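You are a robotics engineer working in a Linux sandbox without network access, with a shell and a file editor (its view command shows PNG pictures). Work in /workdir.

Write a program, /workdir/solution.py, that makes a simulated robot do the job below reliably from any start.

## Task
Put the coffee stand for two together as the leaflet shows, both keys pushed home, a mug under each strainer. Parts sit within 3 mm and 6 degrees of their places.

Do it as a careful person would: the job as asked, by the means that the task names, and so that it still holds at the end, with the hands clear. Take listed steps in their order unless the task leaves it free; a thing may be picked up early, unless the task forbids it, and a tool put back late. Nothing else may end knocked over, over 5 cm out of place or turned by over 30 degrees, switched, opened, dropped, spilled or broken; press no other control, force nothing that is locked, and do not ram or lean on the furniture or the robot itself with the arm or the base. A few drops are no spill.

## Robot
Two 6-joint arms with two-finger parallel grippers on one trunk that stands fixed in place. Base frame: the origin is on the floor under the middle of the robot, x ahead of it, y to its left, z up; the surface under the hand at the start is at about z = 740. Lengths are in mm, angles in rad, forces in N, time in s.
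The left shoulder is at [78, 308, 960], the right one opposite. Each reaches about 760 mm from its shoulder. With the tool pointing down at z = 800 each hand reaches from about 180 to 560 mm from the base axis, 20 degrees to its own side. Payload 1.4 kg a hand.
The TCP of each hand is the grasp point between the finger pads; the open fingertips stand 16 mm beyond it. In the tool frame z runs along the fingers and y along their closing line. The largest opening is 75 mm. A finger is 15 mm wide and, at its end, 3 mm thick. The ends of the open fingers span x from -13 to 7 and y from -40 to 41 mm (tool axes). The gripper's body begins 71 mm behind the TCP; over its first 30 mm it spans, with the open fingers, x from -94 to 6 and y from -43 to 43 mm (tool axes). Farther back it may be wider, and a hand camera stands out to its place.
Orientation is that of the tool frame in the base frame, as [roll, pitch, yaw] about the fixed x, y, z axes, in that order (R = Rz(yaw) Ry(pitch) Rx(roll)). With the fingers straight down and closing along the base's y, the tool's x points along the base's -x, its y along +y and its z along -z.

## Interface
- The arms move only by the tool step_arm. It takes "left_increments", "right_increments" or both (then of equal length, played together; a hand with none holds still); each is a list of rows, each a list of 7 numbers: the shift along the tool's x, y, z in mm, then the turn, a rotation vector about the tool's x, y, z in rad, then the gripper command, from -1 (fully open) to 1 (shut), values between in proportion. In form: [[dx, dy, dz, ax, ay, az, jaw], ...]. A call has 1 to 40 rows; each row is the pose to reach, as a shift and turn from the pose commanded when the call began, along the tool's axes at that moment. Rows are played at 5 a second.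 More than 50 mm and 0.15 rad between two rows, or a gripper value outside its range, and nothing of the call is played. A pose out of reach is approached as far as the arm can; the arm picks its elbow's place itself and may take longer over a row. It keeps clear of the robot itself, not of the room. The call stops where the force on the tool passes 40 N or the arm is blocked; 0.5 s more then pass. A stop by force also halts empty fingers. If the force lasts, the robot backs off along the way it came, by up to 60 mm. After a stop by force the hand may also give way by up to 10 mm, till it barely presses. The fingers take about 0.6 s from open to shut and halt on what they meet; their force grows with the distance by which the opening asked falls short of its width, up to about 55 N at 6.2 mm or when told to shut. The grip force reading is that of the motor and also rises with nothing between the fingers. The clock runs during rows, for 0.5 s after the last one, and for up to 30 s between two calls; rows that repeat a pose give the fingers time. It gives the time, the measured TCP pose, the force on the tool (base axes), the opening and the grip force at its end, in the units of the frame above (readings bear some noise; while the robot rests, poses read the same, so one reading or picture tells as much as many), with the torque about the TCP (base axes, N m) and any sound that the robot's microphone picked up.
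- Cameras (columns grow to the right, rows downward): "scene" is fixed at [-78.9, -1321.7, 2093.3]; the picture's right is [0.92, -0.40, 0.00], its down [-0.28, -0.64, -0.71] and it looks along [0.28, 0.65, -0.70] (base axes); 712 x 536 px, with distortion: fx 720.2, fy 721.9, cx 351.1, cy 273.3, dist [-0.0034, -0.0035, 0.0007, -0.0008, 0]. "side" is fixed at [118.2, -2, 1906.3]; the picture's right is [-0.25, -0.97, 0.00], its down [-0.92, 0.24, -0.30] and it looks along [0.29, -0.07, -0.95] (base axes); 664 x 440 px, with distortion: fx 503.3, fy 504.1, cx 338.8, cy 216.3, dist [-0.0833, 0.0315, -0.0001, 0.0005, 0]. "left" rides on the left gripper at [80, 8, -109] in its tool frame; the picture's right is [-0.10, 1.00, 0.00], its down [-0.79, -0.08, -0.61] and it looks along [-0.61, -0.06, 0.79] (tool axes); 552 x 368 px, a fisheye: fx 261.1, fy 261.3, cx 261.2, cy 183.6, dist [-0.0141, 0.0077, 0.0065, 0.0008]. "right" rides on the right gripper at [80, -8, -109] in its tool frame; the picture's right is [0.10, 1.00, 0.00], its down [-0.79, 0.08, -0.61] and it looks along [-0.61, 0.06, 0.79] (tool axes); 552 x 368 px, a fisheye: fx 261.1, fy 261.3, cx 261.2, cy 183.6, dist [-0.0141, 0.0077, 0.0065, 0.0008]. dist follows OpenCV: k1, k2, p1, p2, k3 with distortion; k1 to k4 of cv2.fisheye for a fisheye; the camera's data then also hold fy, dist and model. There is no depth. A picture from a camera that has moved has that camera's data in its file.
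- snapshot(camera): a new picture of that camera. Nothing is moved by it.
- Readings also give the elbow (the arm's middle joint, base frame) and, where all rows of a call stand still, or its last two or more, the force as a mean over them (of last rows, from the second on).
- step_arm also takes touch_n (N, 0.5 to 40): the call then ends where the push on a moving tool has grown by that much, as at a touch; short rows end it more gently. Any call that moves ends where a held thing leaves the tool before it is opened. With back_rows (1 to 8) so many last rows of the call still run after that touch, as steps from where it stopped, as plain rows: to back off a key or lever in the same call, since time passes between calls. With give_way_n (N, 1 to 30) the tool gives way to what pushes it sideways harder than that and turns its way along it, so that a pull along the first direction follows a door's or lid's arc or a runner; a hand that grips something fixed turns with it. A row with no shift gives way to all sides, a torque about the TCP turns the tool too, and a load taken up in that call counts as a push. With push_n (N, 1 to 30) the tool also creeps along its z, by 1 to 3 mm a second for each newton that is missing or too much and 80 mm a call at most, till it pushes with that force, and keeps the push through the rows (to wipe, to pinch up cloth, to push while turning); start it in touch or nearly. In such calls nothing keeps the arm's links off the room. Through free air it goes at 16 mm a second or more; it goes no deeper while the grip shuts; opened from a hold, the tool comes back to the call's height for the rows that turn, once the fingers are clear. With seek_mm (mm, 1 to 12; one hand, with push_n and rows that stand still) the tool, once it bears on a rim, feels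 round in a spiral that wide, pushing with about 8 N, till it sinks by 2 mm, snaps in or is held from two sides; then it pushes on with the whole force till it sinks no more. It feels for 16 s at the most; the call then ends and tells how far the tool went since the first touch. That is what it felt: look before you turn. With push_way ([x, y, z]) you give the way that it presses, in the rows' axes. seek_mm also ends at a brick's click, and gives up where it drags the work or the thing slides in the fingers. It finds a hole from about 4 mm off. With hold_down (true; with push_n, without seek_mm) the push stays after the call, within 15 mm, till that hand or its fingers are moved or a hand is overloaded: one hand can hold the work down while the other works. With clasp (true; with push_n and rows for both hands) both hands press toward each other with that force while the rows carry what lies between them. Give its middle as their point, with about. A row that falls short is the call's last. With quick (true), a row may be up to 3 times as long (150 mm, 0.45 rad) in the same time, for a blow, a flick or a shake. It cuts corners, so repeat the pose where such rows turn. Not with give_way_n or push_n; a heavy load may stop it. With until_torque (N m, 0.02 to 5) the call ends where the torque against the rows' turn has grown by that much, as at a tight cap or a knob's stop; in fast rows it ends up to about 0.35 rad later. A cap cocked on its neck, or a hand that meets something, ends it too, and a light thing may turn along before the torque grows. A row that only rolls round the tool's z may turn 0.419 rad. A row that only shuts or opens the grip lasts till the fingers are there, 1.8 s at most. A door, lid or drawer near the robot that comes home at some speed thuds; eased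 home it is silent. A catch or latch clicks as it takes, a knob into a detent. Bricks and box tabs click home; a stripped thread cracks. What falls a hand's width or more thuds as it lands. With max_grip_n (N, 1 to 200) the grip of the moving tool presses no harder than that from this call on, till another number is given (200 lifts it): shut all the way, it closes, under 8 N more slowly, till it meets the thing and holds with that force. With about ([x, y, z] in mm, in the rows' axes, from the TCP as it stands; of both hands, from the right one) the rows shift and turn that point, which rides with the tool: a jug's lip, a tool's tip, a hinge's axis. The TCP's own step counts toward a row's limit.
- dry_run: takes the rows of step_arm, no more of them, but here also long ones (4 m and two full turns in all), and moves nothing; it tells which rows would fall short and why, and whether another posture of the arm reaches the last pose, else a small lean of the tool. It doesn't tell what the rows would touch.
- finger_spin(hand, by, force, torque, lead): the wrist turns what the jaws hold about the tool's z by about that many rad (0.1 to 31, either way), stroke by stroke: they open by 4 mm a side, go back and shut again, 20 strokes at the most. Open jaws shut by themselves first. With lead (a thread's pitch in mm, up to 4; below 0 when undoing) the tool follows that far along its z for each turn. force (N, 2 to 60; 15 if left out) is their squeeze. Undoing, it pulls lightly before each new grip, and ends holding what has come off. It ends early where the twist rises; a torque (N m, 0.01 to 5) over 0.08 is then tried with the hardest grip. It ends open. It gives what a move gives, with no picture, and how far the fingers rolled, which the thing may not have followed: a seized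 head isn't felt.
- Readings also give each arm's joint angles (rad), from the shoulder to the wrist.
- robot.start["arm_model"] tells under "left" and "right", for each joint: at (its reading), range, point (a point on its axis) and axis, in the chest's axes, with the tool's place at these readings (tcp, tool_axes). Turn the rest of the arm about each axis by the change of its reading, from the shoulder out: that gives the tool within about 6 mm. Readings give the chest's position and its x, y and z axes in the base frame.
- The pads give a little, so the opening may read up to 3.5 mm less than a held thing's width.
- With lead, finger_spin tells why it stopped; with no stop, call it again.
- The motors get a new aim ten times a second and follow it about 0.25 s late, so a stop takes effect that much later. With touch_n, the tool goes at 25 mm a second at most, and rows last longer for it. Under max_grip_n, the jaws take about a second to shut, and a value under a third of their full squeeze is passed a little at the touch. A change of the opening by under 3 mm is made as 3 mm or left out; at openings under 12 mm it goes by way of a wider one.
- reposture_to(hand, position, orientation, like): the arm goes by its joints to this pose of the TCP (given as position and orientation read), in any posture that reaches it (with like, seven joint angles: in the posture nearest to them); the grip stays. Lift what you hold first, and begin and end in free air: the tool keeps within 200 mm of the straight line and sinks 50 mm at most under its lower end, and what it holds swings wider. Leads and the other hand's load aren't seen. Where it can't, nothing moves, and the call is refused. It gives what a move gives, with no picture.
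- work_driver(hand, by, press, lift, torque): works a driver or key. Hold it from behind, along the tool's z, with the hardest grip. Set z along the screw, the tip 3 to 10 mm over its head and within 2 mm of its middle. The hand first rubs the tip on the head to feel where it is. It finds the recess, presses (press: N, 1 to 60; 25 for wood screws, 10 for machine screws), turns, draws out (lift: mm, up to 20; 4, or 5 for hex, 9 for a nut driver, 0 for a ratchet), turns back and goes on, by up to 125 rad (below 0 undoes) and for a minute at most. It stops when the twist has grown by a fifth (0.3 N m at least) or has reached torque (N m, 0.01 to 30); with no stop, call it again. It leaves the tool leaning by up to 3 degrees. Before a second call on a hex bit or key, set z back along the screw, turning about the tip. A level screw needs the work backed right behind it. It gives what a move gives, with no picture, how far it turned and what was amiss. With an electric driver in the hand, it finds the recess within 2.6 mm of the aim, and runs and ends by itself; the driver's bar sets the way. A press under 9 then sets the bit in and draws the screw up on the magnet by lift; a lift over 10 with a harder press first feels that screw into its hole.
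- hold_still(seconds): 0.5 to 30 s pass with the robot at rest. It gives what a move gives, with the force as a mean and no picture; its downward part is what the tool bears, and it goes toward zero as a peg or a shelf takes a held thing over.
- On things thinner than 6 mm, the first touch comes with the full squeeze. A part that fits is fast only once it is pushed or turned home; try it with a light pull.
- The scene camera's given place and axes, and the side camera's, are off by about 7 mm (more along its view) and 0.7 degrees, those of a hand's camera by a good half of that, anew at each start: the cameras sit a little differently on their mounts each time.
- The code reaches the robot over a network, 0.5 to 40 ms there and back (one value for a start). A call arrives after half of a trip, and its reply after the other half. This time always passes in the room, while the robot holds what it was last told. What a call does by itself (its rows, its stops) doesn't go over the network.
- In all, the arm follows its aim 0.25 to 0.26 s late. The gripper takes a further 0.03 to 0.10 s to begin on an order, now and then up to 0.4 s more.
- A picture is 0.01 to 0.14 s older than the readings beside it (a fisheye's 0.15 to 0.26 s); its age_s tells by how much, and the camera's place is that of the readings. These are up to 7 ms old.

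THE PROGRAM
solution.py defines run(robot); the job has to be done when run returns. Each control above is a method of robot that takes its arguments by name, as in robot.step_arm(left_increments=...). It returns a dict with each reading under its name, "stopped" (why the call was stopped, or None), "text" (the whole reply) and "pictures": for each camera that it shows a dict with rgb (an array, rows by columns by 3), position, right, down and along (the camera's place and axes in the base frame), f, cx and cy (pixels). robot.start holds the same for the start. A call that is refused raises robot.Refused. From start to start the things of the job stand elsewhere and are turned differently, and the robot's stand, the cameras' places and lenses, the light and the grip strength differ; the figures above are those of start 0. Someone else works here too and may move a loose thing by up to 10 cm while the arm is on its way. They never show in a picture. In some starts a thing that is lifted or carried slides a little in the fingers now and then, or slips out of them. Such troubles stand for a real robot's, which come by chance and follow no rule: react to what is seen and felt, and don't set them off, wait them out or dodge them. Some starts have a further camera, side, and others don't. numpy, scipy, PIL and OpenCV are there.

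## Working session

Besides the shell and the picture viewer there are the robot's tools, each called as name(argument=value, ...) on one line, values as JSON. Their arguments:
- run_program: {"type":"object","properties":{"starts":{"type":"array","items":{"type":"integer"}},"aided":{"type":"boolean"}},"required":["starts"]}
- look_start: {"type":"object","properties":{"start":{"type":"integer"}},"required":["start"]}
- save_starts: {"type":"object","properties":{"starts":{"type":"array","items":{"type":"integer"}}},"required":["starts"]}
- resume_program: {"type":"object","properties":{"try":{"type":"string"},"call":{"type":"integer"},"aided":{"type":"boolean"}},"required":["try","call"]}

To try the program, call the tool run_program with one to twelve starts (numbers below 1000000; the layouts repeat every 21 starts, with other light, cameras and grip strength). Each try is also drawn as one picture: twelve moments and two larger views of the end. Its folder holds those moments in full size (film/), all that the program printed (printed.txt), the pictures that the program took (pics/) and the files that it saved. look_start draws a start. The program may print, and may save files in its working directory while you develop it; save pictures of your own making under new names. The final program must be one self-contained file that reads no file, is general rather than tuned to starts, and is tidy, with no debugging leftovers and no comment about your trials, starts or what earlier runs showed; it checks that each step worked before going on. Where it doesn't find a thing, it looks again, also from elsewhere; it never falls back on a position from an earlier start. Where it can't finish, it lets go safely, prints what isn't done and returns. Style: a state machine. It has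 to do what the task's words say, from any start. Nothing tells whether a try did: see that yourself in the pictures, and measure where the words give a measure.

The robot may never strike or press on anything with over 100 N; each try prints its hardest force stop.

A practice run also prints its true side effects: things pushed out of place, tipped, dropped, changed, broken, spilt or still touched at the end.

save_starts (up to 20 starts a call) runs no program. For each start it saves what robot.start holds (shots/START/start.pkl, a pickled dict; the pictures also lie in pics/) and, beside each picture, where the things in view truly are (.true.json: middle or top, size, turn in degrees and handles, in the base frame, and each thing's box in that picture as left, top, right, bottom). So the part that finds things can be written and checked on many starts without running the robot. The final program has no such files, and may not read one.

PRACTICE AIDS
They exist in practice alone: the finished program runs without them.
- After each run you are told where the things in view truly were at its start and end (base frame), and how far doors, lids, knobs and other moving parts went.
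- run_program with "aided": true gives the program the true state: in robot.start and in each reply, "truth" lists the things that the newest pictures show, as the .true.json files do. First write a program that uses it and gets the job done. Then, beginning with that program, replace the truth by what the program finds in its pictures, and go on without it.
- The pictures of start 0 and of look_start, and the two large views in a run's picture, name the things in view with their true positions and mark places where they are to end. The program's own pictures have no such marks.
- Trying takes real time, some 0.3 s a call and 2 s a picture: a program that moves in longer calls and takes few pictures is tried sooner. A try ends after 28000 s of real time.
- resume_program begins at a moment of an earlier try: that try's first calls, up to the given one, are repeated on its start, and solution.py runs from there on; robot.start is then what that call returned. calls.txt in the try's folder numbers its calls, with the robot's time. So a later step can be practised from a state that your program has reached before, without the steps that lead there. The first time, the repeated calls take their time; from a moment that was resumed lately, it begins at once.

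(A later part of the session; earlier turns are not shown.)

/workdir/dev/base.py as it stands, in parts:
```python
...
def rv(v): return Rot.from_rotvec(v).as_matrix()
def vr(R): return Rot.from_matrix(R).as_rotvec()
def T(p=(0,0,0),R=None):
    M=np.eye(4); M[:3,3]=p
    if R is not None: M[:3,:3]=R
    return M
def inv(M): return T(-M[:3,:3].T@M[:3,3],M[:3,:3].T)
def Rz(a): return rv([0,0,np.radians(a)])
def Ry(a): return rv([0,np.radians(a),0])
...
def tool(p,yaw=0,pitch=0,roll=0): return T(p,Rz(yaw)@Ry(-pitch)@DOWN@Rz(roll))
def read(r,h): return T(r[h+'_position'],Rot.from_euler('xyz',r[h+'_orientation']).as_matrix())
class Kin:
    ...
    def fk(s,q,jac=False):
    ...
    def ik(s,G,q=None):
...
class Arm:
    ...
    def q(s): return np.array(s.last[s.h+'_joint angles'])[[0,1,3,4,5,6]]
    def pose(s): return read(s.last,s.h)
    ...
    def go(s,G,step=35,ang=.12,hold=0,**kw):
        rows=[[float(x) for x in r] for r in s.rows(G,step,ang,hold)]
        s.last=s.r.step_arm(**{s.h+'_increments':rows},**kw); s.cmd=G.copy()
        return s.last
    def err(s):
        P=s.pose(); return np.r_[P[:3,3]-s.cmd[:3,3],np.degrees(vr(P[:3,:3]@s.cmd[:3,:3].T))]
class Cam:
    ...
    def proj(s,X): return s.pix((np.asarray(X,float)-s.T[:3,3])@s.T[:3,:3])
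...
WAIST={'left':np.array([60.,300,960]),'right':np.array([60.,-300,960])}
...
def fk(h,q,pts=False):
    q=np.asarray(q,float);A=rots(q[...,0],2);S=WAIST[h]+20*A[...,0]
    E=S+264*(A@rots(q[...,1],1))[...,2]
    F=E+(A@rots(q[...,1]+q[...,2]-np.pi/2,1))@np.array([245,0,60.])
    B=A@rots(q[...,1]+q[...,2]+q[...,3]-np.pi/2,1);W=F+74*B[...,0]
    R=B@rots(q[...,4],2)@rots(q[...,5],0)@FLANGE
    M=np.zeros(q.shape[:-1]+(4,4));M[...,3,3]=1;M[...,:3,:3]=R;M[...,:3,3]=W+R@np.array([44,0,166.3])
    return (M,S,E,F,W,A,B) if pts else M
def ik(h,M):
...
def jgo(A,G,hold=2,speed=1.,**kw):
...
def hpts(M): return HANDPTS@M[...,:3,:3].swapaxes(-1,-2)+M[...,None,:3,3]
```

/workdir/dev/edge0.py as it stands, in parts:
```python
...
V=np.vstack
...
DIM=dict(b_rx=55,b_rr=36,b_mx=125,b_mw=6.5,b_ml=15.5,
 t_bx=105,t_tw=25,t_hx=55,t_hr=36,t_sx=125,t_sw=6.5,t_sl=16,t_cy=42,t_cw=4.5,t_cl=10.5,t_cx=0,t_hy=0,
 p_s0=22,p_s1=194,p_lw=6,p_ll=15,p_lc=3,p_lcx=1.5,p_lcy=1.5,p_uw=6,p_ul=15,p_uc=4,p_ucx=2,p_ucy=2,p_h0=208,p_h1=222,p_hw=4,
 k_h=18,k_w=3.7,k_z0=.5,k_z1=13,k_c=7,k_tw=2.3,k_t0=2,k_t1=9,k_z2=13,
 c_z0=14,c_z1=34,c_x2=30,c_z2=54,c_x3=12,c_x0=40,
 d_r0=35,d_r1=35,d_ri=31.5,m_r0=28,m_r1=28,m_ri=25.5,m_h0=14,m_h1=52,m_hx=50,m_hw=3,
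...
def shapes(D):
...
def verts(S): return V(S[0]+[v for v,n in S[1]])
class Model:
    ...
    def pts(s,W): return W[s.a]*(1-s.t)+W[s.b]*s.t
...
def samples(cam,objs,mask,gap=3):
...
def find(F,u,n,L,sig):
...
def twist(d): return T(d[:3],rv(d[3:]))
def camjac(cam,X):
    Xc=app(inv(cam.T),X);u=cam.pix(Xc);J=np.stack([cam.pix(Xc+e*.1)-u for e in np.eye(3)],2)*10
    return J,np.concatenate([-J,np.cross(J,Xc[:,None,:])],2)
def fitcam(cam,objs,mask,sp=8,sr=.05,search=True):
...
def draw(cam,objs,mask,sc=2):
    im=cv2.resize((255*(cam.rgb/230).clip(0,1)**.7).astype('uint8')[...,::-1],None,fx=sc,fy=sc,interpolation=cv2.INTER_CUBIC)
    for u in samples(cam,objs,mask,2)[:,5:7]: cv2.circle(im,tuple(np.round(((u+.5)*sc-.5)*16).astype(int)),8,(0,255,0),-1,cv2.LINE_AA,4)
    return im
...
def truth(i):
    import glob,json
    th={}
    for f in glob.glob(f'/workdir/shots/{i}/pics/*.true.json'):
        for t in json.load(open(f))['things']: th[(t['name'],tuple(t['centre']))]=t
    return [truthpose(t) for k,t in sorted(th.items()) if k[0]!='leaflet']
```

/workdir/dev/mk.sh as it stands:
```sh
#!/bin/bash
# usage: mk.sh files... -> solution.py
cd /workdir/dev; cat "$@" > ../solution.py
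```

View /workdir/tmp/a.png

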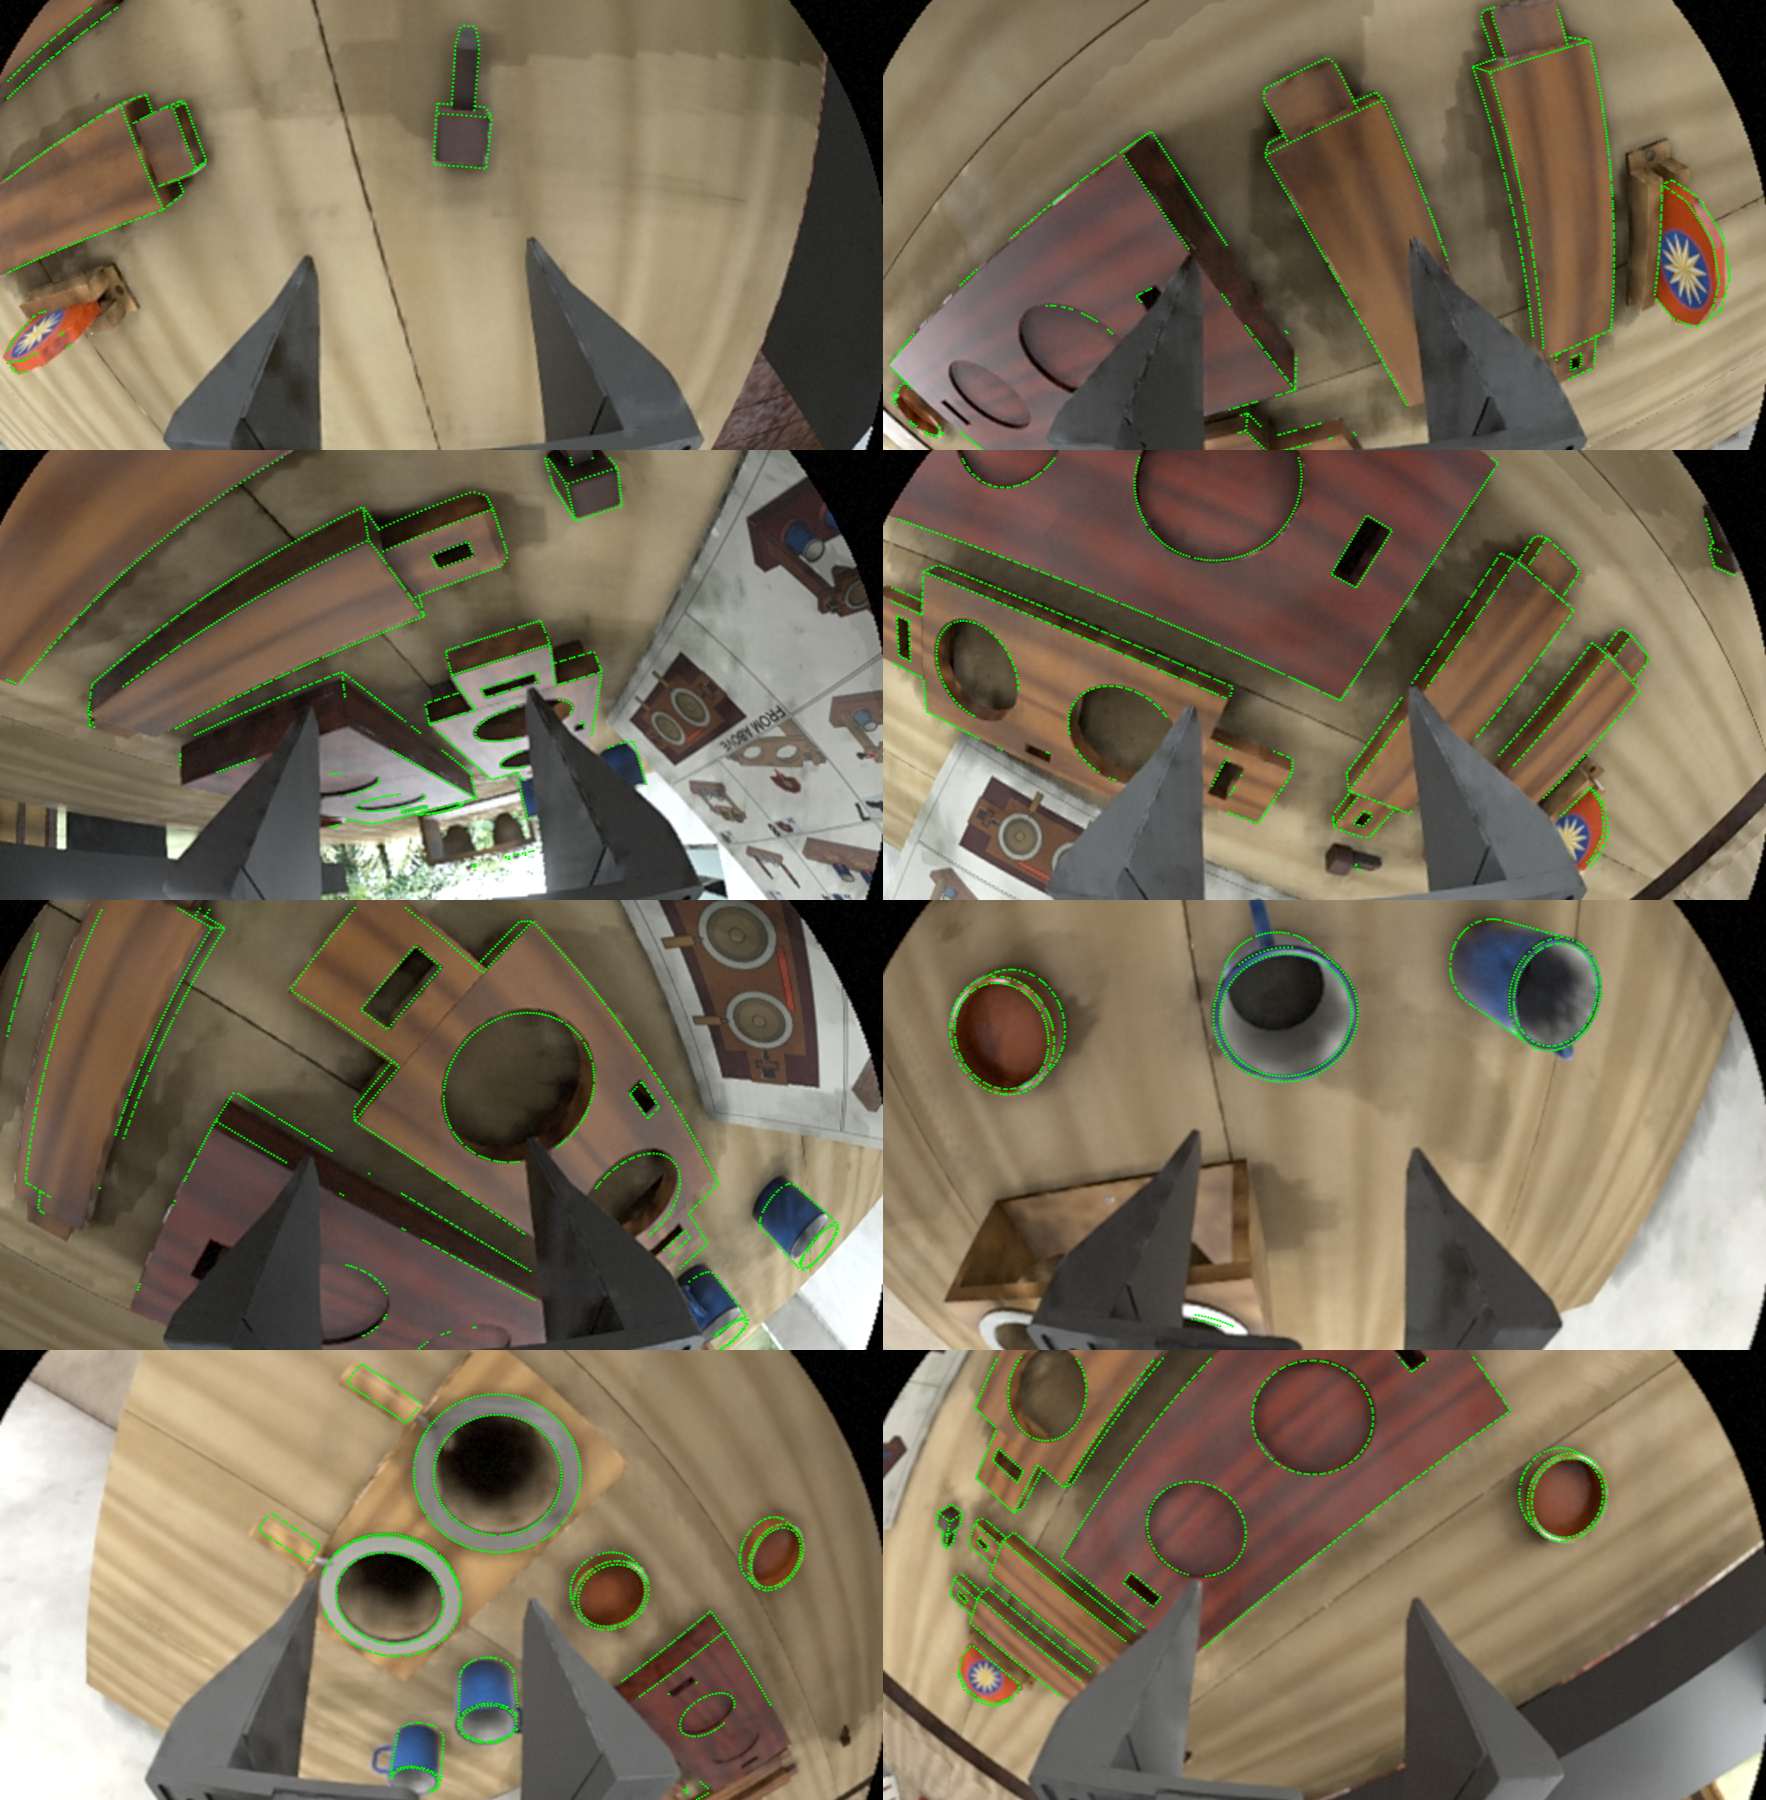

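```bash
cd /workdir/dev; cat > cal2.py <<'E'
from edge0 import *
import scipy.sparse as sp
log=pickle.load(open('../runs/005_start12/log.pkl','rb'));masks,Ts=pickle.load(open('../tmp/cal1.pkl','rb'))
D=dict(DIM);D.update(s_z0=81,s_z1=84,s_hr=6,s_h1=86,m_r0=27)
tr=truth(12);names=[k for k,M in tr];poses=[M for k,M in tr];P0=[M.copy() for M in poses]
cams=[Cam(l[3]) for l in log]
for c,t in zip(cams,Ts): c.T=t
MD={k:Model(v) for k,v in shapes(D).items()}
for i in (23,15,39,40):
    best=None
    for rep in range(4):
        cams[i].T=cams[i].T@twist(np.random.randn(6)*[2,2,2,.01,.01,.01]);q=fitcam(cams[i],[(MD[k],M) for k,M in zip(names,poses)],masks[log[i][1]],6,.025)
        if best is None or q[0]>best[0]: best=(q[0],cams[i].T.copy())
    cams[i].T=best[1];print(i,best[0])
def lin(rgb):
    f=cv2.GaussianBlur(rgb.astype(np.float32),(0,0),.6);f=np.sqrt(f+10)/5
    return np.dstack([f.mean(2),1.6*(f[...,0]-f[...,1]),1.1*(f[...,1]-f[...,2])])
Fs=[lin(c.rgb) for c in cams];keys=list(D);nd=len(keys);no=len(poses);N=nd+6*no+6*len(cams);D0=dict(D)
for it,sig in enumerate((3,3,2,2,2,1.5,1.5,1.2,1,1,1,1)):
    S=shapes(D);MD={k:Model(v) for k,v in S.items()};dP={k:np.zeros((len(m.P),3,nd)) for k,m in MD.items()}
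    for j,key in enumerate(keys):
        S2=shapes({**D,key:D[key]+.01})
        for k,m in MD.items(): dP[k][:,:,j]=(m.pts(verts(S2[k]))-m.P)/.01
    objs=[(MD[k],M) for k,M in zip(names,poses)];H=np.zeros((N,N));g=np.zeros(N);res=[]
    for ci,c in enumerate(cams):
        s=samples(c,objs,masks[log[ci][1]],2.5);off,w=find(Fs[ci],s[:,5:7],s[:,7:9],2*sig+2,sig);Jp,Jc=camjac(c,s[:,2:5]);n=s[:,7:9]
        a=np.einsum('ni,nij->nj',n,Jp)@c.T[:3,:3].T;J=np.zeros((len(s),N));J[:,nd+6*no+6*ci:][:,:6]=np.einsum('ni,nij->nj',n,Jc)
        for o,(k,M) in enumerate(zip(names,poses)):
            i=s[:,0]==o;J[i,nd+6*o:nd+6*o+6]=np.c_[a[i],np.cross(s[i,2:5]-M[:3,3],a[i])];J[i,:nd]=np.einsum('ni,nij->nj',a[i]@M[:3,:3],dP[k][s[i,1].astype(int)])
        dist=np.linalg.norm(s[:,2:5]-c.T[:3,3],axis=1);w=w/(1+(dist/300)**2)
        H+=J.T@(J*w[:,None]);g+=J.T@(w*off);res.append(np.c_[off,w,s[:,9],dist])
    pr=np.r_[np.full(nd,1/9),np.tile([3,3,30,1e6,1e6,1e4],no),np.tile([.01]*3+[100]*3,len(cams))];x=np.r_[[D[k]-D0[k] for k in keys],np.concatenate([np.r_[M[:3,3]-M0[:3,3],vr(M[:3,:3]@M0[:3,:3].T)] for M,M0 in zip(poses,P0)]),np.zeros(6*len(cams))]
    d=np.linalg.solve(H+np.diag(pr),g-pr*x)
    for j,k in enumerate(keys): D[k]+=d[j]
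    for o in range(no): e=d[nd+6*o:][:6];poses[o]=T(poses[o][:3,3]+e[:3],rv(e[3:])@poses[o][:3,:3])
    for ci,c in enumerate(cams): c.T=c.T@twist(d[nd+6*no+6*ci:][:6])
    r=V(res);print(it,np.sqrt(np.average(r[:,0]**2,weights=r[:,1])),'sil bias',np.average(r[:,0],weights=r[:,1]*r[:,2]))
sd=np.sqrt(np.diag(np.linalg.inv(H+np.diag(pr))))
print(' '.join(f'{k}={D[k]:.1f}({sd[j]:.1f})' for j,k in enumerate(keys)))
for k,M,M0 in zip(names,poses,P0): print(k,(M[:3,3]-M0[:3,3]).round(1),np.degrees(vr(M[:3,:3]@M0[:3,:3].T)).round(1))
pickle.dump((D,names,poses,[c.T for c in cams]),open('../tmp/cal2.pkl','wb'))
for i,(n,h,r,p,cmd) in enumerate(log):
    Pr=read(r,h);C=inv(Pr)@Cam(p).T;Pt=cams[i].T@inv(C);q=ik(h,Pr)[0];q2=ik(h,Pt)[0];qc=ik(h,cmd)[0]
    print(i,h[0],q.round(2),np.degrees(q2-q).round(1),(Pt[:3,3]-Pr[:3,3]).round(1))
E
time python3 cal2.py
```

```text
23 0.5936928383300453
15 0.5250276134724526
39 0.45695739439965494
40 0.4824188672413608
0 0.9520963701691414 sil bias -0.24020059506801517
1 0.81876334955629 sil bias -0.14545532708850134
2 0.6771570726071293 sil bias -0.11312813870831626
3 0.6559201824480411 sil bias -0.11123596107883485
4 0.6489024467251916 sil bias -0.10655508357862749
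5 0.5841841000534559 sil bias -0.0932826803832448
6 0.5724175130623819 sil bias -0.09805580088351014
7 0.5193527749280629 sil bias -0.08601648281458947
8 0.47527884058700953 sil bias -0.07604599915403312
9 0.4747846529268048 sil bias -0.07532725604454867
10 0.46764724298595783 sil bias -0.07547874132465006
11 0.4644587195011546 sil bias -0.0738215626999542
b_rx=56.0(0.1) b_rr=36.5(0.0) b_mx=125.1(0.1) b_mw=6.2(0.1) b_ml=15.3(0.1) t_bx=105.1(0.1) t_tw=25.9(0.1) t_hx=56.0(0.1) t_hr=36.8(0.0) t_sx=125.1(0.1) t_sw=6.4(0.1) t_sl=15.4(0.1) t_cy=42.5(0.2) t_cw=4.0(0.2) t_cl=10.4(0.3) t_cx=-0.1(0.3) t_hy=0.2(0.1) p_s0=20.2(0.1) p_s1=194.9(0.2) p_lw=6.0(0.1) p_ll=15.4(0.1) p_lc=1.7(0.3) p_lcx=0.9(0.2) p_lcy=1.1(0.3) p_uw=6.0(0.1) p_ul=15.3(0.1) p_uc=3.0(0.3) p_ucx=1.7(0.4) p_ucy=2.1(0.3) p_h0=209.5(0.2) p_h1=222.8(0.2) p_hw=4.3(0.1) k_h=15.8(0.1) k_w=4.1(0.1) k_z0=0.2(0.2) k_z1=12.0(0.3) k_c=8.5(0.4) k_tw=2.2(0.1) k_t0=-0.1(0.2) k_t1=7.3(0.3) k_z2=11.8(0.2) c_z0=15.8(0.2) c_z1=38.7(0.3) c_x2=26.1(0.2) c_z2=56.5(0.2) c_x3=2.3(0.6) c_x0=40.1(0.2) d_r0=33.6(0.1) d_r1=34.9(0.1) d_ri=31.5(0.0) m_r0=27.2(0.1) m_r1=27.4(0.1) m_ri=24.9(0.1) m_h0=14.0(3.0) m_h1=52.0(3.0) m_hx=50.0(3.0) m_hw=3.0(3.0) s_ri=31.6(0.1) s_z0=74.8(0.3) s_z1=78.4(0.3) s_h0=50.1(0.3) s_hr=5.4(0.1) s_hz=75.3(0.4) s_hz1=74.5(0.4) s_ro=41.7(0.1) s_h1=83.4(0.5)
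mug [ 0.4 -0.9  0.2] [0.  0.  0.1]
mug [-0.  -0.3  0.2] [ 0.  0. -0.]
dish [-0.3 -1.5  0. ] [0.1 0.  0. ]
dish [ 1.  -1.5  0.1] [ 0.  0. -0.]
crest [0.5 1.9 0. ] [-0.   0.  -0.1]
base [-0.  -0.9 -0.1] [ 0.1 -0.   0. ]
post [0.2 0.3 0.1] [0.1 0.  0.1]
post [ 0.2  2.  -0.2] [-0.  -0.  -0.2]
cone [-0.2 -0.2  0. ] [-0.   0.   0.2]
cone [-1.1 -0.1 -0.1] [-0.  -0.   0.6]
board [ 0.2 -0.8 -0. ] [ 0.1 -0.  -0. ]
key [-2.4  0.6 -0. ] [-0.  -0.   0.3]
key [ 1.6  1.4 -0.1] [-0.   0.  -0.2]
0 l [ 0.48  0.3   2.33  0.48 -0.02 -0.9 ] [ 2.2  1.9 -1.5  1.3 -3.6 -2.8] [ 3.6 -0.5 -0.6]
1 l [ 0.43  0.77  1.83  1.26 -0.75  1.67] [ 1.2  0.3 -1.   1.4 -1.7 -4. ] [1.7 1.5 6.8]
2 l [-0.38  0.3   2.56  0.28  1.07 -1.33] [ 2.3  0.3 -0.4  0.2 -1.3 -2.6] [ 0.7  5.7 -3.4]
3 l [-0.05  0.52  2.06  1.02  0.62 -1.83] [ 1.   1.1 -1.7  2.3 -1.  -5.1] [ 2.1  2.2 -0.1]
4 l [-0.05  0.17  2.48  0.55 -0.32  1.49] [ 1.7  0.3 -0.5  1.5 -1.4 -3.2] [-5.9  2.1  1.3]
5 l [-0.04  0.29  2.34  0.44  0.53 -0.9 ] [ 1.4  0.7 -1.1  1.7 -1.4 -3.9] [ 0.2  0.6 -1.7]
6 l [-0.29  0.78  1.45  0.91  0.01  0.16] [ 1.   1.5 -2.1  2.4 -0.9 -4.1] [-1.2  1.8 -0.9]
7 l [-0.55  0.66  1.82  0.91  0.91 -1.8 ] [ 2.1  1.  -1.2  1.  -1.1 -3.5] [ 4.9  8.9 -3.4]
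8 l [ 0.14  0.44  2.22  0.38 -1.04  1.42] [ 1.   0.3 -0.8  1.5 -1.5 -4.5] [-2.4  1.7  4. ]
9 l [-0.2   0.19  2.64 -0.5   0.15 -0.5 ] [ 1.5  0.9 -1.2  1.9 -1.7 -3.5] [ 1.5  1.5 -3.1]
10 l [ 0.02  1.14  0.77  1.2   0.02 -1.88] [ 1.2  2.9 -5.6  4.1 -1.5 -3.8] [ 3.3  8.  -0.4]
11 l [ 0.14  0.94  1.39  0.23 -0.91  0.41] [ 0.9  1.2 -2.4  2.8 -1.3 -4.4] [-1.4  4.   2.4]
12 l [-0.31  0.78  1.64  0.01  0.57 -0.48] [ 1.5  1.4 -2.2  2.2 -2.  -3.2] [ 4.7  5.3 -6.8]
13 l [-0.07  1.1   0.84  1.21 -0.59  1.92] [ 1.2  1.4 -2.6  2.4 -1.3 -4.1] [-3.1  7.8 -0.1]
14 l [ 0.02  1.03  0.82  1.19 -0.03  0.84] [ 1.2  2.6 -4.6  3.4 -1.7 -3.9] [-2.5  3.3 -2. ]
15 l [-0.12  0.63  1.68  0.6   0.98 -1.66] [ 1.8  0.7 -1.   0.2 -1.8 -2.3] [ 3.4  9.7 -3.8]
16 l [ 0.37  0.4   2.34 -0.63 -0.29 -0.45] [ 0.7  0.8 -2.3  3.5 -1.6 -4.2] [ 2.9 -0.2 -0.4]
17 l [ 0.43  0.89  1.21  0.97 -0.97  1.19] [ 0.6  1.6 -2.9  2.4 -1.9 -4.6] [ 0.2 -0.2  4.8]
18 l [ 0.21  0.77  1.27  1.02  0.32 -1.67] [ 0.9  1.8 -3.3  3.1 -1.  -4.4] [ 2.4  5.4 -0.1]
19 l [-0.33  1.01  0.85  1.27  0.   -0.82] [ 1.1  2.6 -4.2  3.2 -0.8 -4. ] [ 4.2  3.6 -2.2]
20 l [-0.23  0.46  2.17 -0.12 -0.88  0.84] [ 0.8  0.7 -1.   1.8 -1.2 -4.1] [-3.5  2.1 -1.5]
21 l [-0.48  0.39  2.54 -0.8   0.23 -0.66] [ 1.7  0.9 -1.3  2.1 -2.  -3.2] [ 3.8  3.5 -5.5]
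22 l [-0.42  0.9   1.15  1.1  -0.57  1.13] [ 0.9  1.3 -1.7  1.9 -0.9 -4.2] [-2.   4.9 -0.6]
23 l [-0.49  0.94  1.11  0.88 -0.03  1.93] [ 1.3  1.4 -1.6  1.9 -1.3 -3.7] [-1.5 11.6 -8.1]
24 l [-0.64  1.22  0.69  1.05  1.06 -1.6 ] [ 1.6  1.7 -2.4  1.2 -1.4 -2.4] [ 7.5 10.4 -7.3]
25 l [-0.37  0.71  1.88 -0.55 -0.03 -0.06] [ 1.2  1.3 -2.   2.5 -1.7 -3.5] [ 3.2  3.5 -7.6]
26 l [-0.13  0.85  1.4   0.43 -0.83  1.29] [ 0.6  1.1 -1.7  2.  -1.3 -4.5] [-3.4  2.5 -2.4]
27 r [ 0.7   0.5   1.97  0.66 -0.   -0.38] [ 1.  -1.9  2.6 -4.1  0.4  0.3] [-0.8  8.4 -0.5]
28 r [-0.01  0.28  2.54  0.47  1.08 -1.88] [-1.1 -2.9  2.5 -1.7  0.3 -3.3] [ 0.7 -3.2  5.2]
29 r [ 0.64  0.5   2.    0.98 -0.53  1.93] [ 0.7 -3.1  4.2 -4.7  0.7  0.1] [-4.   3.6 -1.4]
30 r [ 0.35  0.27  2.33  0.33  0.48 -0.56] [ 0.3 -2.8  3.1 -4.5  0.5 -0.6] [2.1 3.4 3.7]
31 r [ 0.49  0.34  2.2   0.48 -0.32  0.98] [-0.2 -3.3  3.7 -4.2  0.7 -1. ] [-0.7  0.6  3.9]
32 r [-0.08  1.16  0.56  1.38 -0.06  1.68] [ -0.7  -9.5  17.1 -12.1   0.3  -1.4] [-2.  -5.4  6.9]
33 r [-0.08  0.53  1.97 -0.19  0.63 -0.71] [-0.9 -2.7  3.1 -3.6  1.5 -1.4] [-2.2 -4.5 14.2]
34 r [ 0.29  0.65  1.73  0.07 -0.62  0.48] [-0.7 -3.5  5.6 -6.4  1.7 -1.8] [-3.  -3.4  9.2]
35 r [-0.01  1.13  0.62  1.42  0.56 -1.8 ] [-0.4 -7.  12.3 -9.1  0.8 -1.2] [ 1.5 -0.8  6.1]
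36 r [0.06 0.96 0.97 0.8  0.05 0.05] [-0.8 -4.2  7.3 -6.7  1.2 -1.3] [ 1.3 -4.9  5.6]
37 r [-0.24  0.67  1.11  1.35 -0.05 -0.76] [-1.  -3.4  4.7 -5.1  1.1 -1.6] [ 2.6 -5.5  2.1]
38 r [-0.03  0.34  1.9   0.71 -0.95  1.19] [-1.5 -4.7  4.5 -5.8  1.3 -3.6] [-4.4 -6.9  8.3]
39 r [-0.81  0.38  1.8   0.98  0.99 -1.69] [-1.6 -1.3 -0.5  0.8  0.6 -4.5] [ -1.1 -10.6  11. ]
40 r [-0.33 -0.13  2.53 -0.28 -0.08 -0.23] [-1.9 -4.   1.1 -0.8  2.8 -2.5] [-3.1 -5.7 19.7]
41 r [-0.44  0.39  1.65  0.96 -0.36  1.46] [-1.3 -3.9  3.9 -4.6  0.3 -2.3] [-3.4 -7.7  8.6]
42 r [ 0.74  0.65  1.2   1.27  0.01 -1.53] [ 1.  -2.7  4.1 -4.6  0.7  0.5] [-4.1 10.   1.7]
43 r [ 0.59  0.12  2.56 -0.42 -0.12  0.51] [ 0.3 -3.5  3.3 -3.7  0.5 -1.1] [-4.8  0.2 12.8]
44 r [ 0.16  0.47  1.91  0.58  0.88 -1.63] [-0.2 -3.1  3.6 -4.   0.6 -1.1] [-0.3 -0.2  8.7]
45 r [ 0.71  0.67  1.29  1.05 -0.47  1.3 ] [ 0.6 -3.6  5.4 -5.   0.3 -0. ] [-4.1  3.5  3.2]
46 r [ 0.62  0.95  0.87  1.09 -0.11 -1.6 ] [ 1.  -3.7  6.6 -5.9  0.4  0.1] [-4.8 10.1  3.6]
47 r [ 0.67  0.73  1.67  0.   -0.85  1.06] [ 0.4 -3.1  5.3 -5.7  0.2 -1. ] [-7.2 -0.5  8.6]
48 r [ 0.08  0.84  1.39  0.55  1.   -1.5 ] [-0.4 -3.3  4.9 -4.6  0.7 -1.3] [-2.2 -1.9 10.2]
real	0m26.299s
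user	0m42.628s
sys	0m0.547s
```

```bash
cd /workdir/dev; cat > ../tmp/t.py <<'E'
import sys; sys.path.insert(0,'/workdir/dev')
from edge0 import *
log=pickle.load(open('../runs/005_start12/log.pkl','rb'));masks,_=pickle.load(open('../tmp/cal1.pkl','rb'))
D,names,poses,Ts=pickle.load(open('../tmp/cal2.pkl','rb'))
MD={k:Model(v) for k,v in shapes(D).items()};objs=[(MD[k],M) for k,M in zip(names,poses)]
ims=[]
for i,P in ((37,[412,-470,850]),(39,[412,-470,840]),(40,[412,-470,850]),(41,[412,-470,850]),(15,[530,380,780]),(18,[530,380,780]),(34,[588,-260,775]),(28,[289,-165,750])):
    c=Cam(log[i][3]);c.T=Ts[i];im=cv2.copyMakeBorder(draw(c,objs,masks[log[i][1]],3),250,250,250,250,0);u=(c.proj(P)*3).astype(int)
    ims.append(im[u[1]:u[1]+500,u[0]:u[0]+500])
cv2.imwrite('../tmp/a.png',np.vstack([np.hstack(ims[i:i+4]) for i in range(0,8,4)]))
E
python3 ../tmp/t.py
cat > cal3.py <<'E'
from edge0 import *
from scipy.optimize import least_squares
log=pickle.load(open('../runs/005_start12/log.pkl','rb'));D,names,poses,Ts=pickle.load(open('../tmp/cal2.pkl','rb'))
def torques(h,q):
    M,S,E,F,W,A,B=fk(h,q,True);G=M[:3,3]+M[:3,:3]@[-40,0,-110];g=np.array([0,0,-9.81e-3])
    ms=[(1.3,(S+E)/2),(1.,(E+F)/2),(.45,F),(.4,W),(.7,G)]
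    ax=[A[:,2],A[:,1],A[:,1],A[:,1],B[:,2],M[:3,2]];o=[S,S,E,F,W,W];st=[0,0,1,2,4,4]
    return np.array([sum(np.cross(p-o[j],m*g)@ax[j] for m,p in ms[st[j]:]) for j in range(6)])
for h in('left','right'):
    idx=[i for i,l in enumerate(log) if l[1]==h and i not in(39,40,15)]
    Pr=[read(log[i][2],h) for i in idx];C=inv(Pr[0])@Cam(log[idx[0]][3]).T;Q=np.array([ik(h,p)[0] for p in Pr]);TQ=np.array([torques(h,q) for q in Q])
    QC=np.array([ik(h,log[i][4])[0] for i in idx]);prev=np.array([ik(h,log[i-1][4])[0] if log[i-1][1]==h else Q[0] for i in idx])
    for use in (['off','cam'],['off','cam','base'],['off','cam','scale'],['off','cam','grav'],['off','cam','sign'],['off','cam','dir'],['off','cam','grav','sign'],['off','cam','base','grav'],['off','cam','base','grav','sign'],['off','cam','base','grav','sign','scale'],['off','cam','base','grav','sign','scale','dir']):
        def f(x,show=False):
            p={k:x[6*j:6*j+6] for j,k in enumerate(use)};z=np.zeros(6);g=lambda k:p.get(k,z)
            q=Q+np.radians(g('off')+g('scale')*(Q-Q.mean(0))+g('grav')*TQ+g('sign')*np.tanh(TQ/.03)+g('dir')*np.sign(QC-prev))
            tw=lambda d:T(d[:3],rv(np.radians(d[3:])));W=T(WAIST[h])
            P=W@tw(g('base'))@inv(W)@fk(h,q)@C@tw(g('cam'))
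            r=np.array([np.r_[Ts[i][:3,3]-p_[:3,3],np.degrees(vr(Ts[i][:3,:3]@p_[:3,:3].T))] for i,p_ in zip(idx,P)])
            if show: return r,p
            return np.r_[(r*[1,1,1,4,4,4]).ravel(),x*.1]
        s=least_squares(f,np.zeros(6*len(use)),loss='soft_l1');r,p=f(s.x,True)
        print(h,use,np.sqrt((r**2).mean(0)).round(2))
        if len(use) in(2,7) or use[-1]=='base': print('    ',{k:v.round(1).tolist() for k,v in p.items()})
E
python3 cal3.py
```

```text
left ['off', 'cam'] [2.48 1.94 1.36 0.52 0.33 0.28]
     {'off': [1.3, 0.8, -1.4, 2.0, -1.4, -3.4], 'cam': [-1.3, -0.7, 1.4, 0.1, 0.2, -0.4]}
left ['off', 'cam', 'base'] [1.08 1.56 0.6  0.39 0.28 0.18]
     {'off': [0.4, 1.2, 0.0, 1.1, -1.9, -3.9], 'cam': [-1.5, -0.4, 0.9, 0.1, 0.4, -0.2], 'base': [4.8, 2.6, 1.2, 0.5, -0.9, 0.4]}
left ['off', 'cam', 'scale'] [1.38 1.71 1.42 0.51 0.3  0.31]
left ['off', 'cam', 'grav'] [1.81 1.75 1.31 0.53 0.24 0.29]
left ['off', 'cam', 'sign'] [2.49 1.87 1.38 0.5  0.21 0.28]
left ['off', 'cam', 'dir'] [2.   1.8  1.36 0.51 0.35 0.28]
left ['off', 'cam', 'grav', 'sign'] [1.86 1.77 1.3  0.53 0.22 0.28]
left ['off', 'cam', 'base', 'grav'] [1.05 1.53 0.56 0.41 0.2  0.17]
left ['off', 'cam', 'base', 'grav', 'sign'] [1.01 1.54 0.58 0.4  0.2  0.17]
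left ['off', 'cam', 'base', 'grav', 'sign', 'scale'] [0.87 1.43 0.62 0.4  0.17 0.16]
left ['off', 'cam', 'base', 'grav', 'sign', 'scale', 'dir'] [0.91 1.52 0.62 0.32 0.15 0.16]
     {'off': [0.5, 0.2, -0.2, 1.3, -2.0, -4.0], 'cam': [-1.6, -1.7, 1.9, -0.0, 0.3, -0.1], 'base': [3.1, 2.8, 2.0, 0.4, -1.1, 0.5], 'grav': [-0.0, 0.1, -0.1, 1.1, 1.7, -0.2], 'sign': [0.0, 0.2, -0.2, 0.1, -0.3, 0.2], 'scale': [0.0, -0.5, 0.6, 0.8, 0.2, 0.0], 'dir': [-0.0, 0.0, -0.0, -0.1, -0.2, 0.0]}
right ['off', 'cam'] [5.94 4.05 2.41 0.26 0.32 0.21]
     {'off': [0.0, -2.1, 4.3, -5.8, 0.6, -1.7], 'cam': [-1.4, 5.5, -2.0, -0.1, -0.5, 0.9]}
right ['off', 'cam', 'base'] [0.6  1.27 1.11 0.24 0.26 0.16]
     {'off': [-0.1, 0.1, -0.1, -3.5, 1.1, -1.8], 'cam': [-1.3, 0.8, 0.8, -0.1, -0.4, 0.9], 'base': [-15.8, -1.9, 1.5, -0.4, -0.2, -0.1]}
right ['off', 'cam', 'scale'] [3.18 2.12 2.51 0.25 0.43 0.56]
right ['off', 'cam', 'grav'] [4.79 4.21 2.2  0.28 0.36 0.18]
right ['off', 'cam', 'sign'] [5.97 3.99 2.39 0.29 0.24 0.18]
right ['off', 'cam', 'dir'] [5.71 3.96 2.42 0.27 0.32 0.23]
right ['off', 'cam', 'grav', 'sign'] [4.79 4.23 2.19 0.27 0.36 0.18]
right ['off', 'cam', 'base', 'grav'] [0.48 1.16 0.99 0.23 0.2  0.14]
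right ['off', 'cam', 'base', 'grav', 'sign'] [0.48 1.18 0.98 0.23 0.18 0.14]
right ['off', 'cam', 'base', 'grav', 'sign', 'scale'] [0.46 1.18 0.79 0.23 0.15 0.15]
right ['off', 'cam', 'base', 'grav', 'sign', 'scale', 'dir'] [0.44 1.   0.82 0.23 0.16 0.15]
     {'off': [-0.1, -1.1, -0.2, -3.0, 1.0, -1.7], 'cam': [-1.2, 0.0, 1.3, -0.3, -0.4, 0.8], 'base': [-15.9, -2.2, -0.7, -0.4, -0.2, -0.1], 'grav': [-0.0, 0.2, -0.0, 0.3, 1.2, 0.0], 'sign': [-0.0, -1.1, -0.2, 0.1, -0.1, 0.1], 'scale': [0.0, -0.9, 0.3, 0.0, -0.2, -0.0], 'dir': [-0.1, 0.0, 0.0, 0.0, -0.0, 0.0]}
```

View /workdir/tmp/a.png

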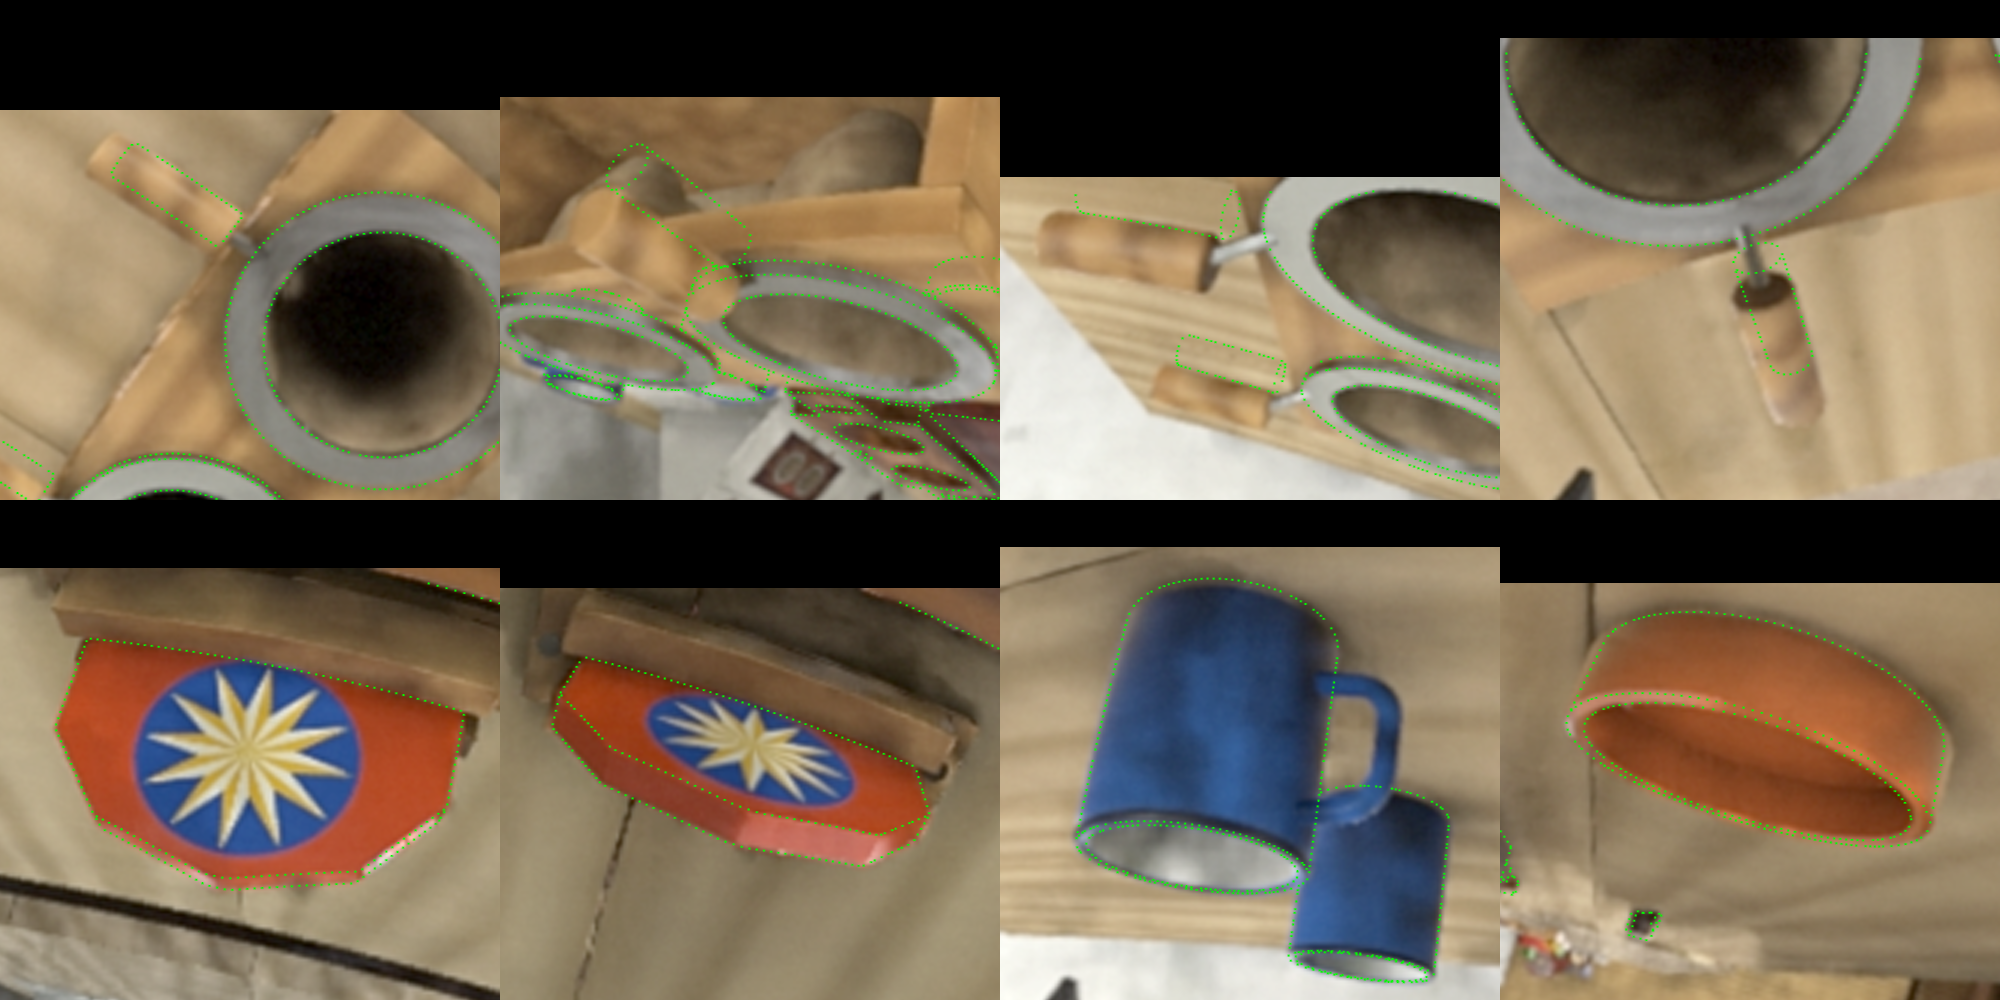

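```bash
cd /workdir
cat > dev/e4.py <<'E'
HOME={'left':tool([400,400,1020],0,30),'right':tool([400,-400,1020],0,30)}
def run(robot):
    L=Arm(robot,'left');R=Arm(robot,'right');log=[];rng=np.random.default_rng(1)
    jgo(R,HOME['right']);jgo(L,HOME['left'])
    dq=lambda A:np.degrees(ik(A.h,A.pose())[0]-ik(A.h,A.cmd)[0])
    def qgo(A,q,hold=1,**kw): return jgo(A,fk(A.h,q),hold,**kw)
    jgo(L,tool([430,150,900],-10,30));q0=ik('left',L.cmd)[0]
    for d in (3,.3,.3,-.2,-.2,-.2,-.2,-.2,-.2,-.2,-.2,-.2,-.2,-3,.3,.3,.3,.3,.3,3):
        q0=q0+np.radians(d);r=qgo(L,q0,0);print('step',d,dq(L),r['left_contact_force'],r['clock'])
    for k in range(3): r=robot.hold_still(seconds=1);L.last=r;print('still',dq(L),r['left_contact_force'])
    for amp in (1.2,.8):
        qgo(L,q0+.05*(-1)**int(amp*5));W=[fk('left',q0+np.radians(amp*a)) for a in (-1,-1,.75,.75,-.55,-.55,.38,.38,-.22,-.22,.1,0)];D=[inv(L.cmd)@w for w in W]
        L.last=robot.step_arm(left_increments=[[*map(float,np.r_[x[:3,3],vr(x[:3,:3])]),-1.] for x in D]);L.cmd=W[-1];print('dither',amp,dq(L))
    # stiffness: press closed fingertips on the table
    L.jaw=1;jgo(L,tool([300,150,790],-20,30),4);print(L.last['left_finger_gap'],L.last['left_gripper_force'])
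    for z in (765,755,750,745,740,735,730,725,720,730,740,750,790):
        r=jgo(L,tool([300,150,z],-20,30),3);print('press',z,L.err(),dq(L),r['left_contact_force'],r['left_moment'],r['stopped']);log.append(('press',r,L.cmd))
    r=L.go(tool([300,150,730],-20,30),step=5,touch_n=5);print(r['text']);L.cmd=L.pose()
    r=L.go(L.cmd,hold=3);print('after',L.err(),r['left_contact_force'])
    r=L.go(T([0,0,50])@L.cmd,hold=2);print('up',L.err(),r['left_contact_force'])
    # own fingers
    jgo(L,tool([480,250,1020],0,60))
    for j in (-1,-.5,0,.5,.8,1):
        L.jaw=j;r=L.go(L.cmd,hold=5);print('jaw',j,r['left_finger_gap'],r['left_gripper_force']);log.append(('own',r,robot.snapshot(camera='left')['pictures']['left']))
    L.jaw=-1
    # the left hand as the right camera sees it
    jgo(L,tool([400,60,900],-30,0));jgo(R,tool([330,-110,960],60,65))
    for roll in (-80,-20,50):
        r=jgo(L,tool([400,60,880],-30,0,roll));log.append(('other',r,robot.snapshot(camera='right')['pictures']['right']))
    r=jgo(L,tool([400,40,900],-100,60));log.append(('other',r,robot.snapshot(camera='right')['pictures']['right']))
    jgo(R,HOME['right']);jgo(L,HOME['left'])
    pickle.dump(log,open('log.pkl','wb'))
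E
dev/mk.sh base.py e4.py; python3 - <<'E'
import sys; sys.path.insert(0,'/workdir/dev')
from base import *
for h,M in [('right',tool([330,-110,960],60,65))]+[('left',tool([400,60,880],-30,0,r)) for r in(-80,-20,50)]+[('left',tool([400,40,900],-100,60)),('left',tool([300,150,720],-20,30)),('left',tool([480,250,1020],0,60))]: print(ik(h,M),hpts(M)[[0,2,5]].round().tolist())
E
```

```text
(array([ 0.355, -0.384,  2.587, -0.087,  0.617, -0.337]), np.float64(0.4673029817103971)) [[303.0, -77.0, 953.0], [254.0, -226.0, 920.0], [280.0, -110.0, 1075.0]]
(array([-0.511,  0.63 ,  1.393,  1.119,  0.   , -1.383]), np.float64(0.41718429753940356)) [[369.0, 86.0, 864.0], [333.0, -8.0, 989.0], [427.0, 160.0, 951.0]]
(array([-0.574,  0.78 ,  1.14 ,  1.222,  0.   , -0.399]), np.float64(0.3143201838074896)) [[407.0, 99.0, 864.0], [308.0, 84.0, 989.0], [500.0, 86.0, 951.0]]
(array([-0.684,  0.743,  1.204,  1.195,  0.   ,  0.712]), np.float64(0.34119775055586254)) [[439.0, 67.0, 864.0], [391.0, 155.0, 989.0], [459.0, -25.0, 951.0]]
(array([-0.369,  0.451,  1.795,  0.572, -1.015,  1.195]), np.float64(0.520701453942455)) [[437.0, 19.0, 892.0], [433.0, 178.0, 872.0], [445.0, 47.0, 1017.0]]
(array([-0.598,  0.474,  2.657, -0.5  ,  0.123, -0.217]), np.float64(0.396627284864969)) [[321.0, 185.0, 706.0], [174.0, 204.0, 767.0], [358.0, 175.0, 828.0]]
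(array([-0.166, -0.114,  2.099,  0.116,  0.144, -0.084]), np.float64(0.9547153995741238)) [[494.0, 290.0, 1012.0], [338.0, 258.0, 992.0], [466.0, 293.0, 1137.0]]
```

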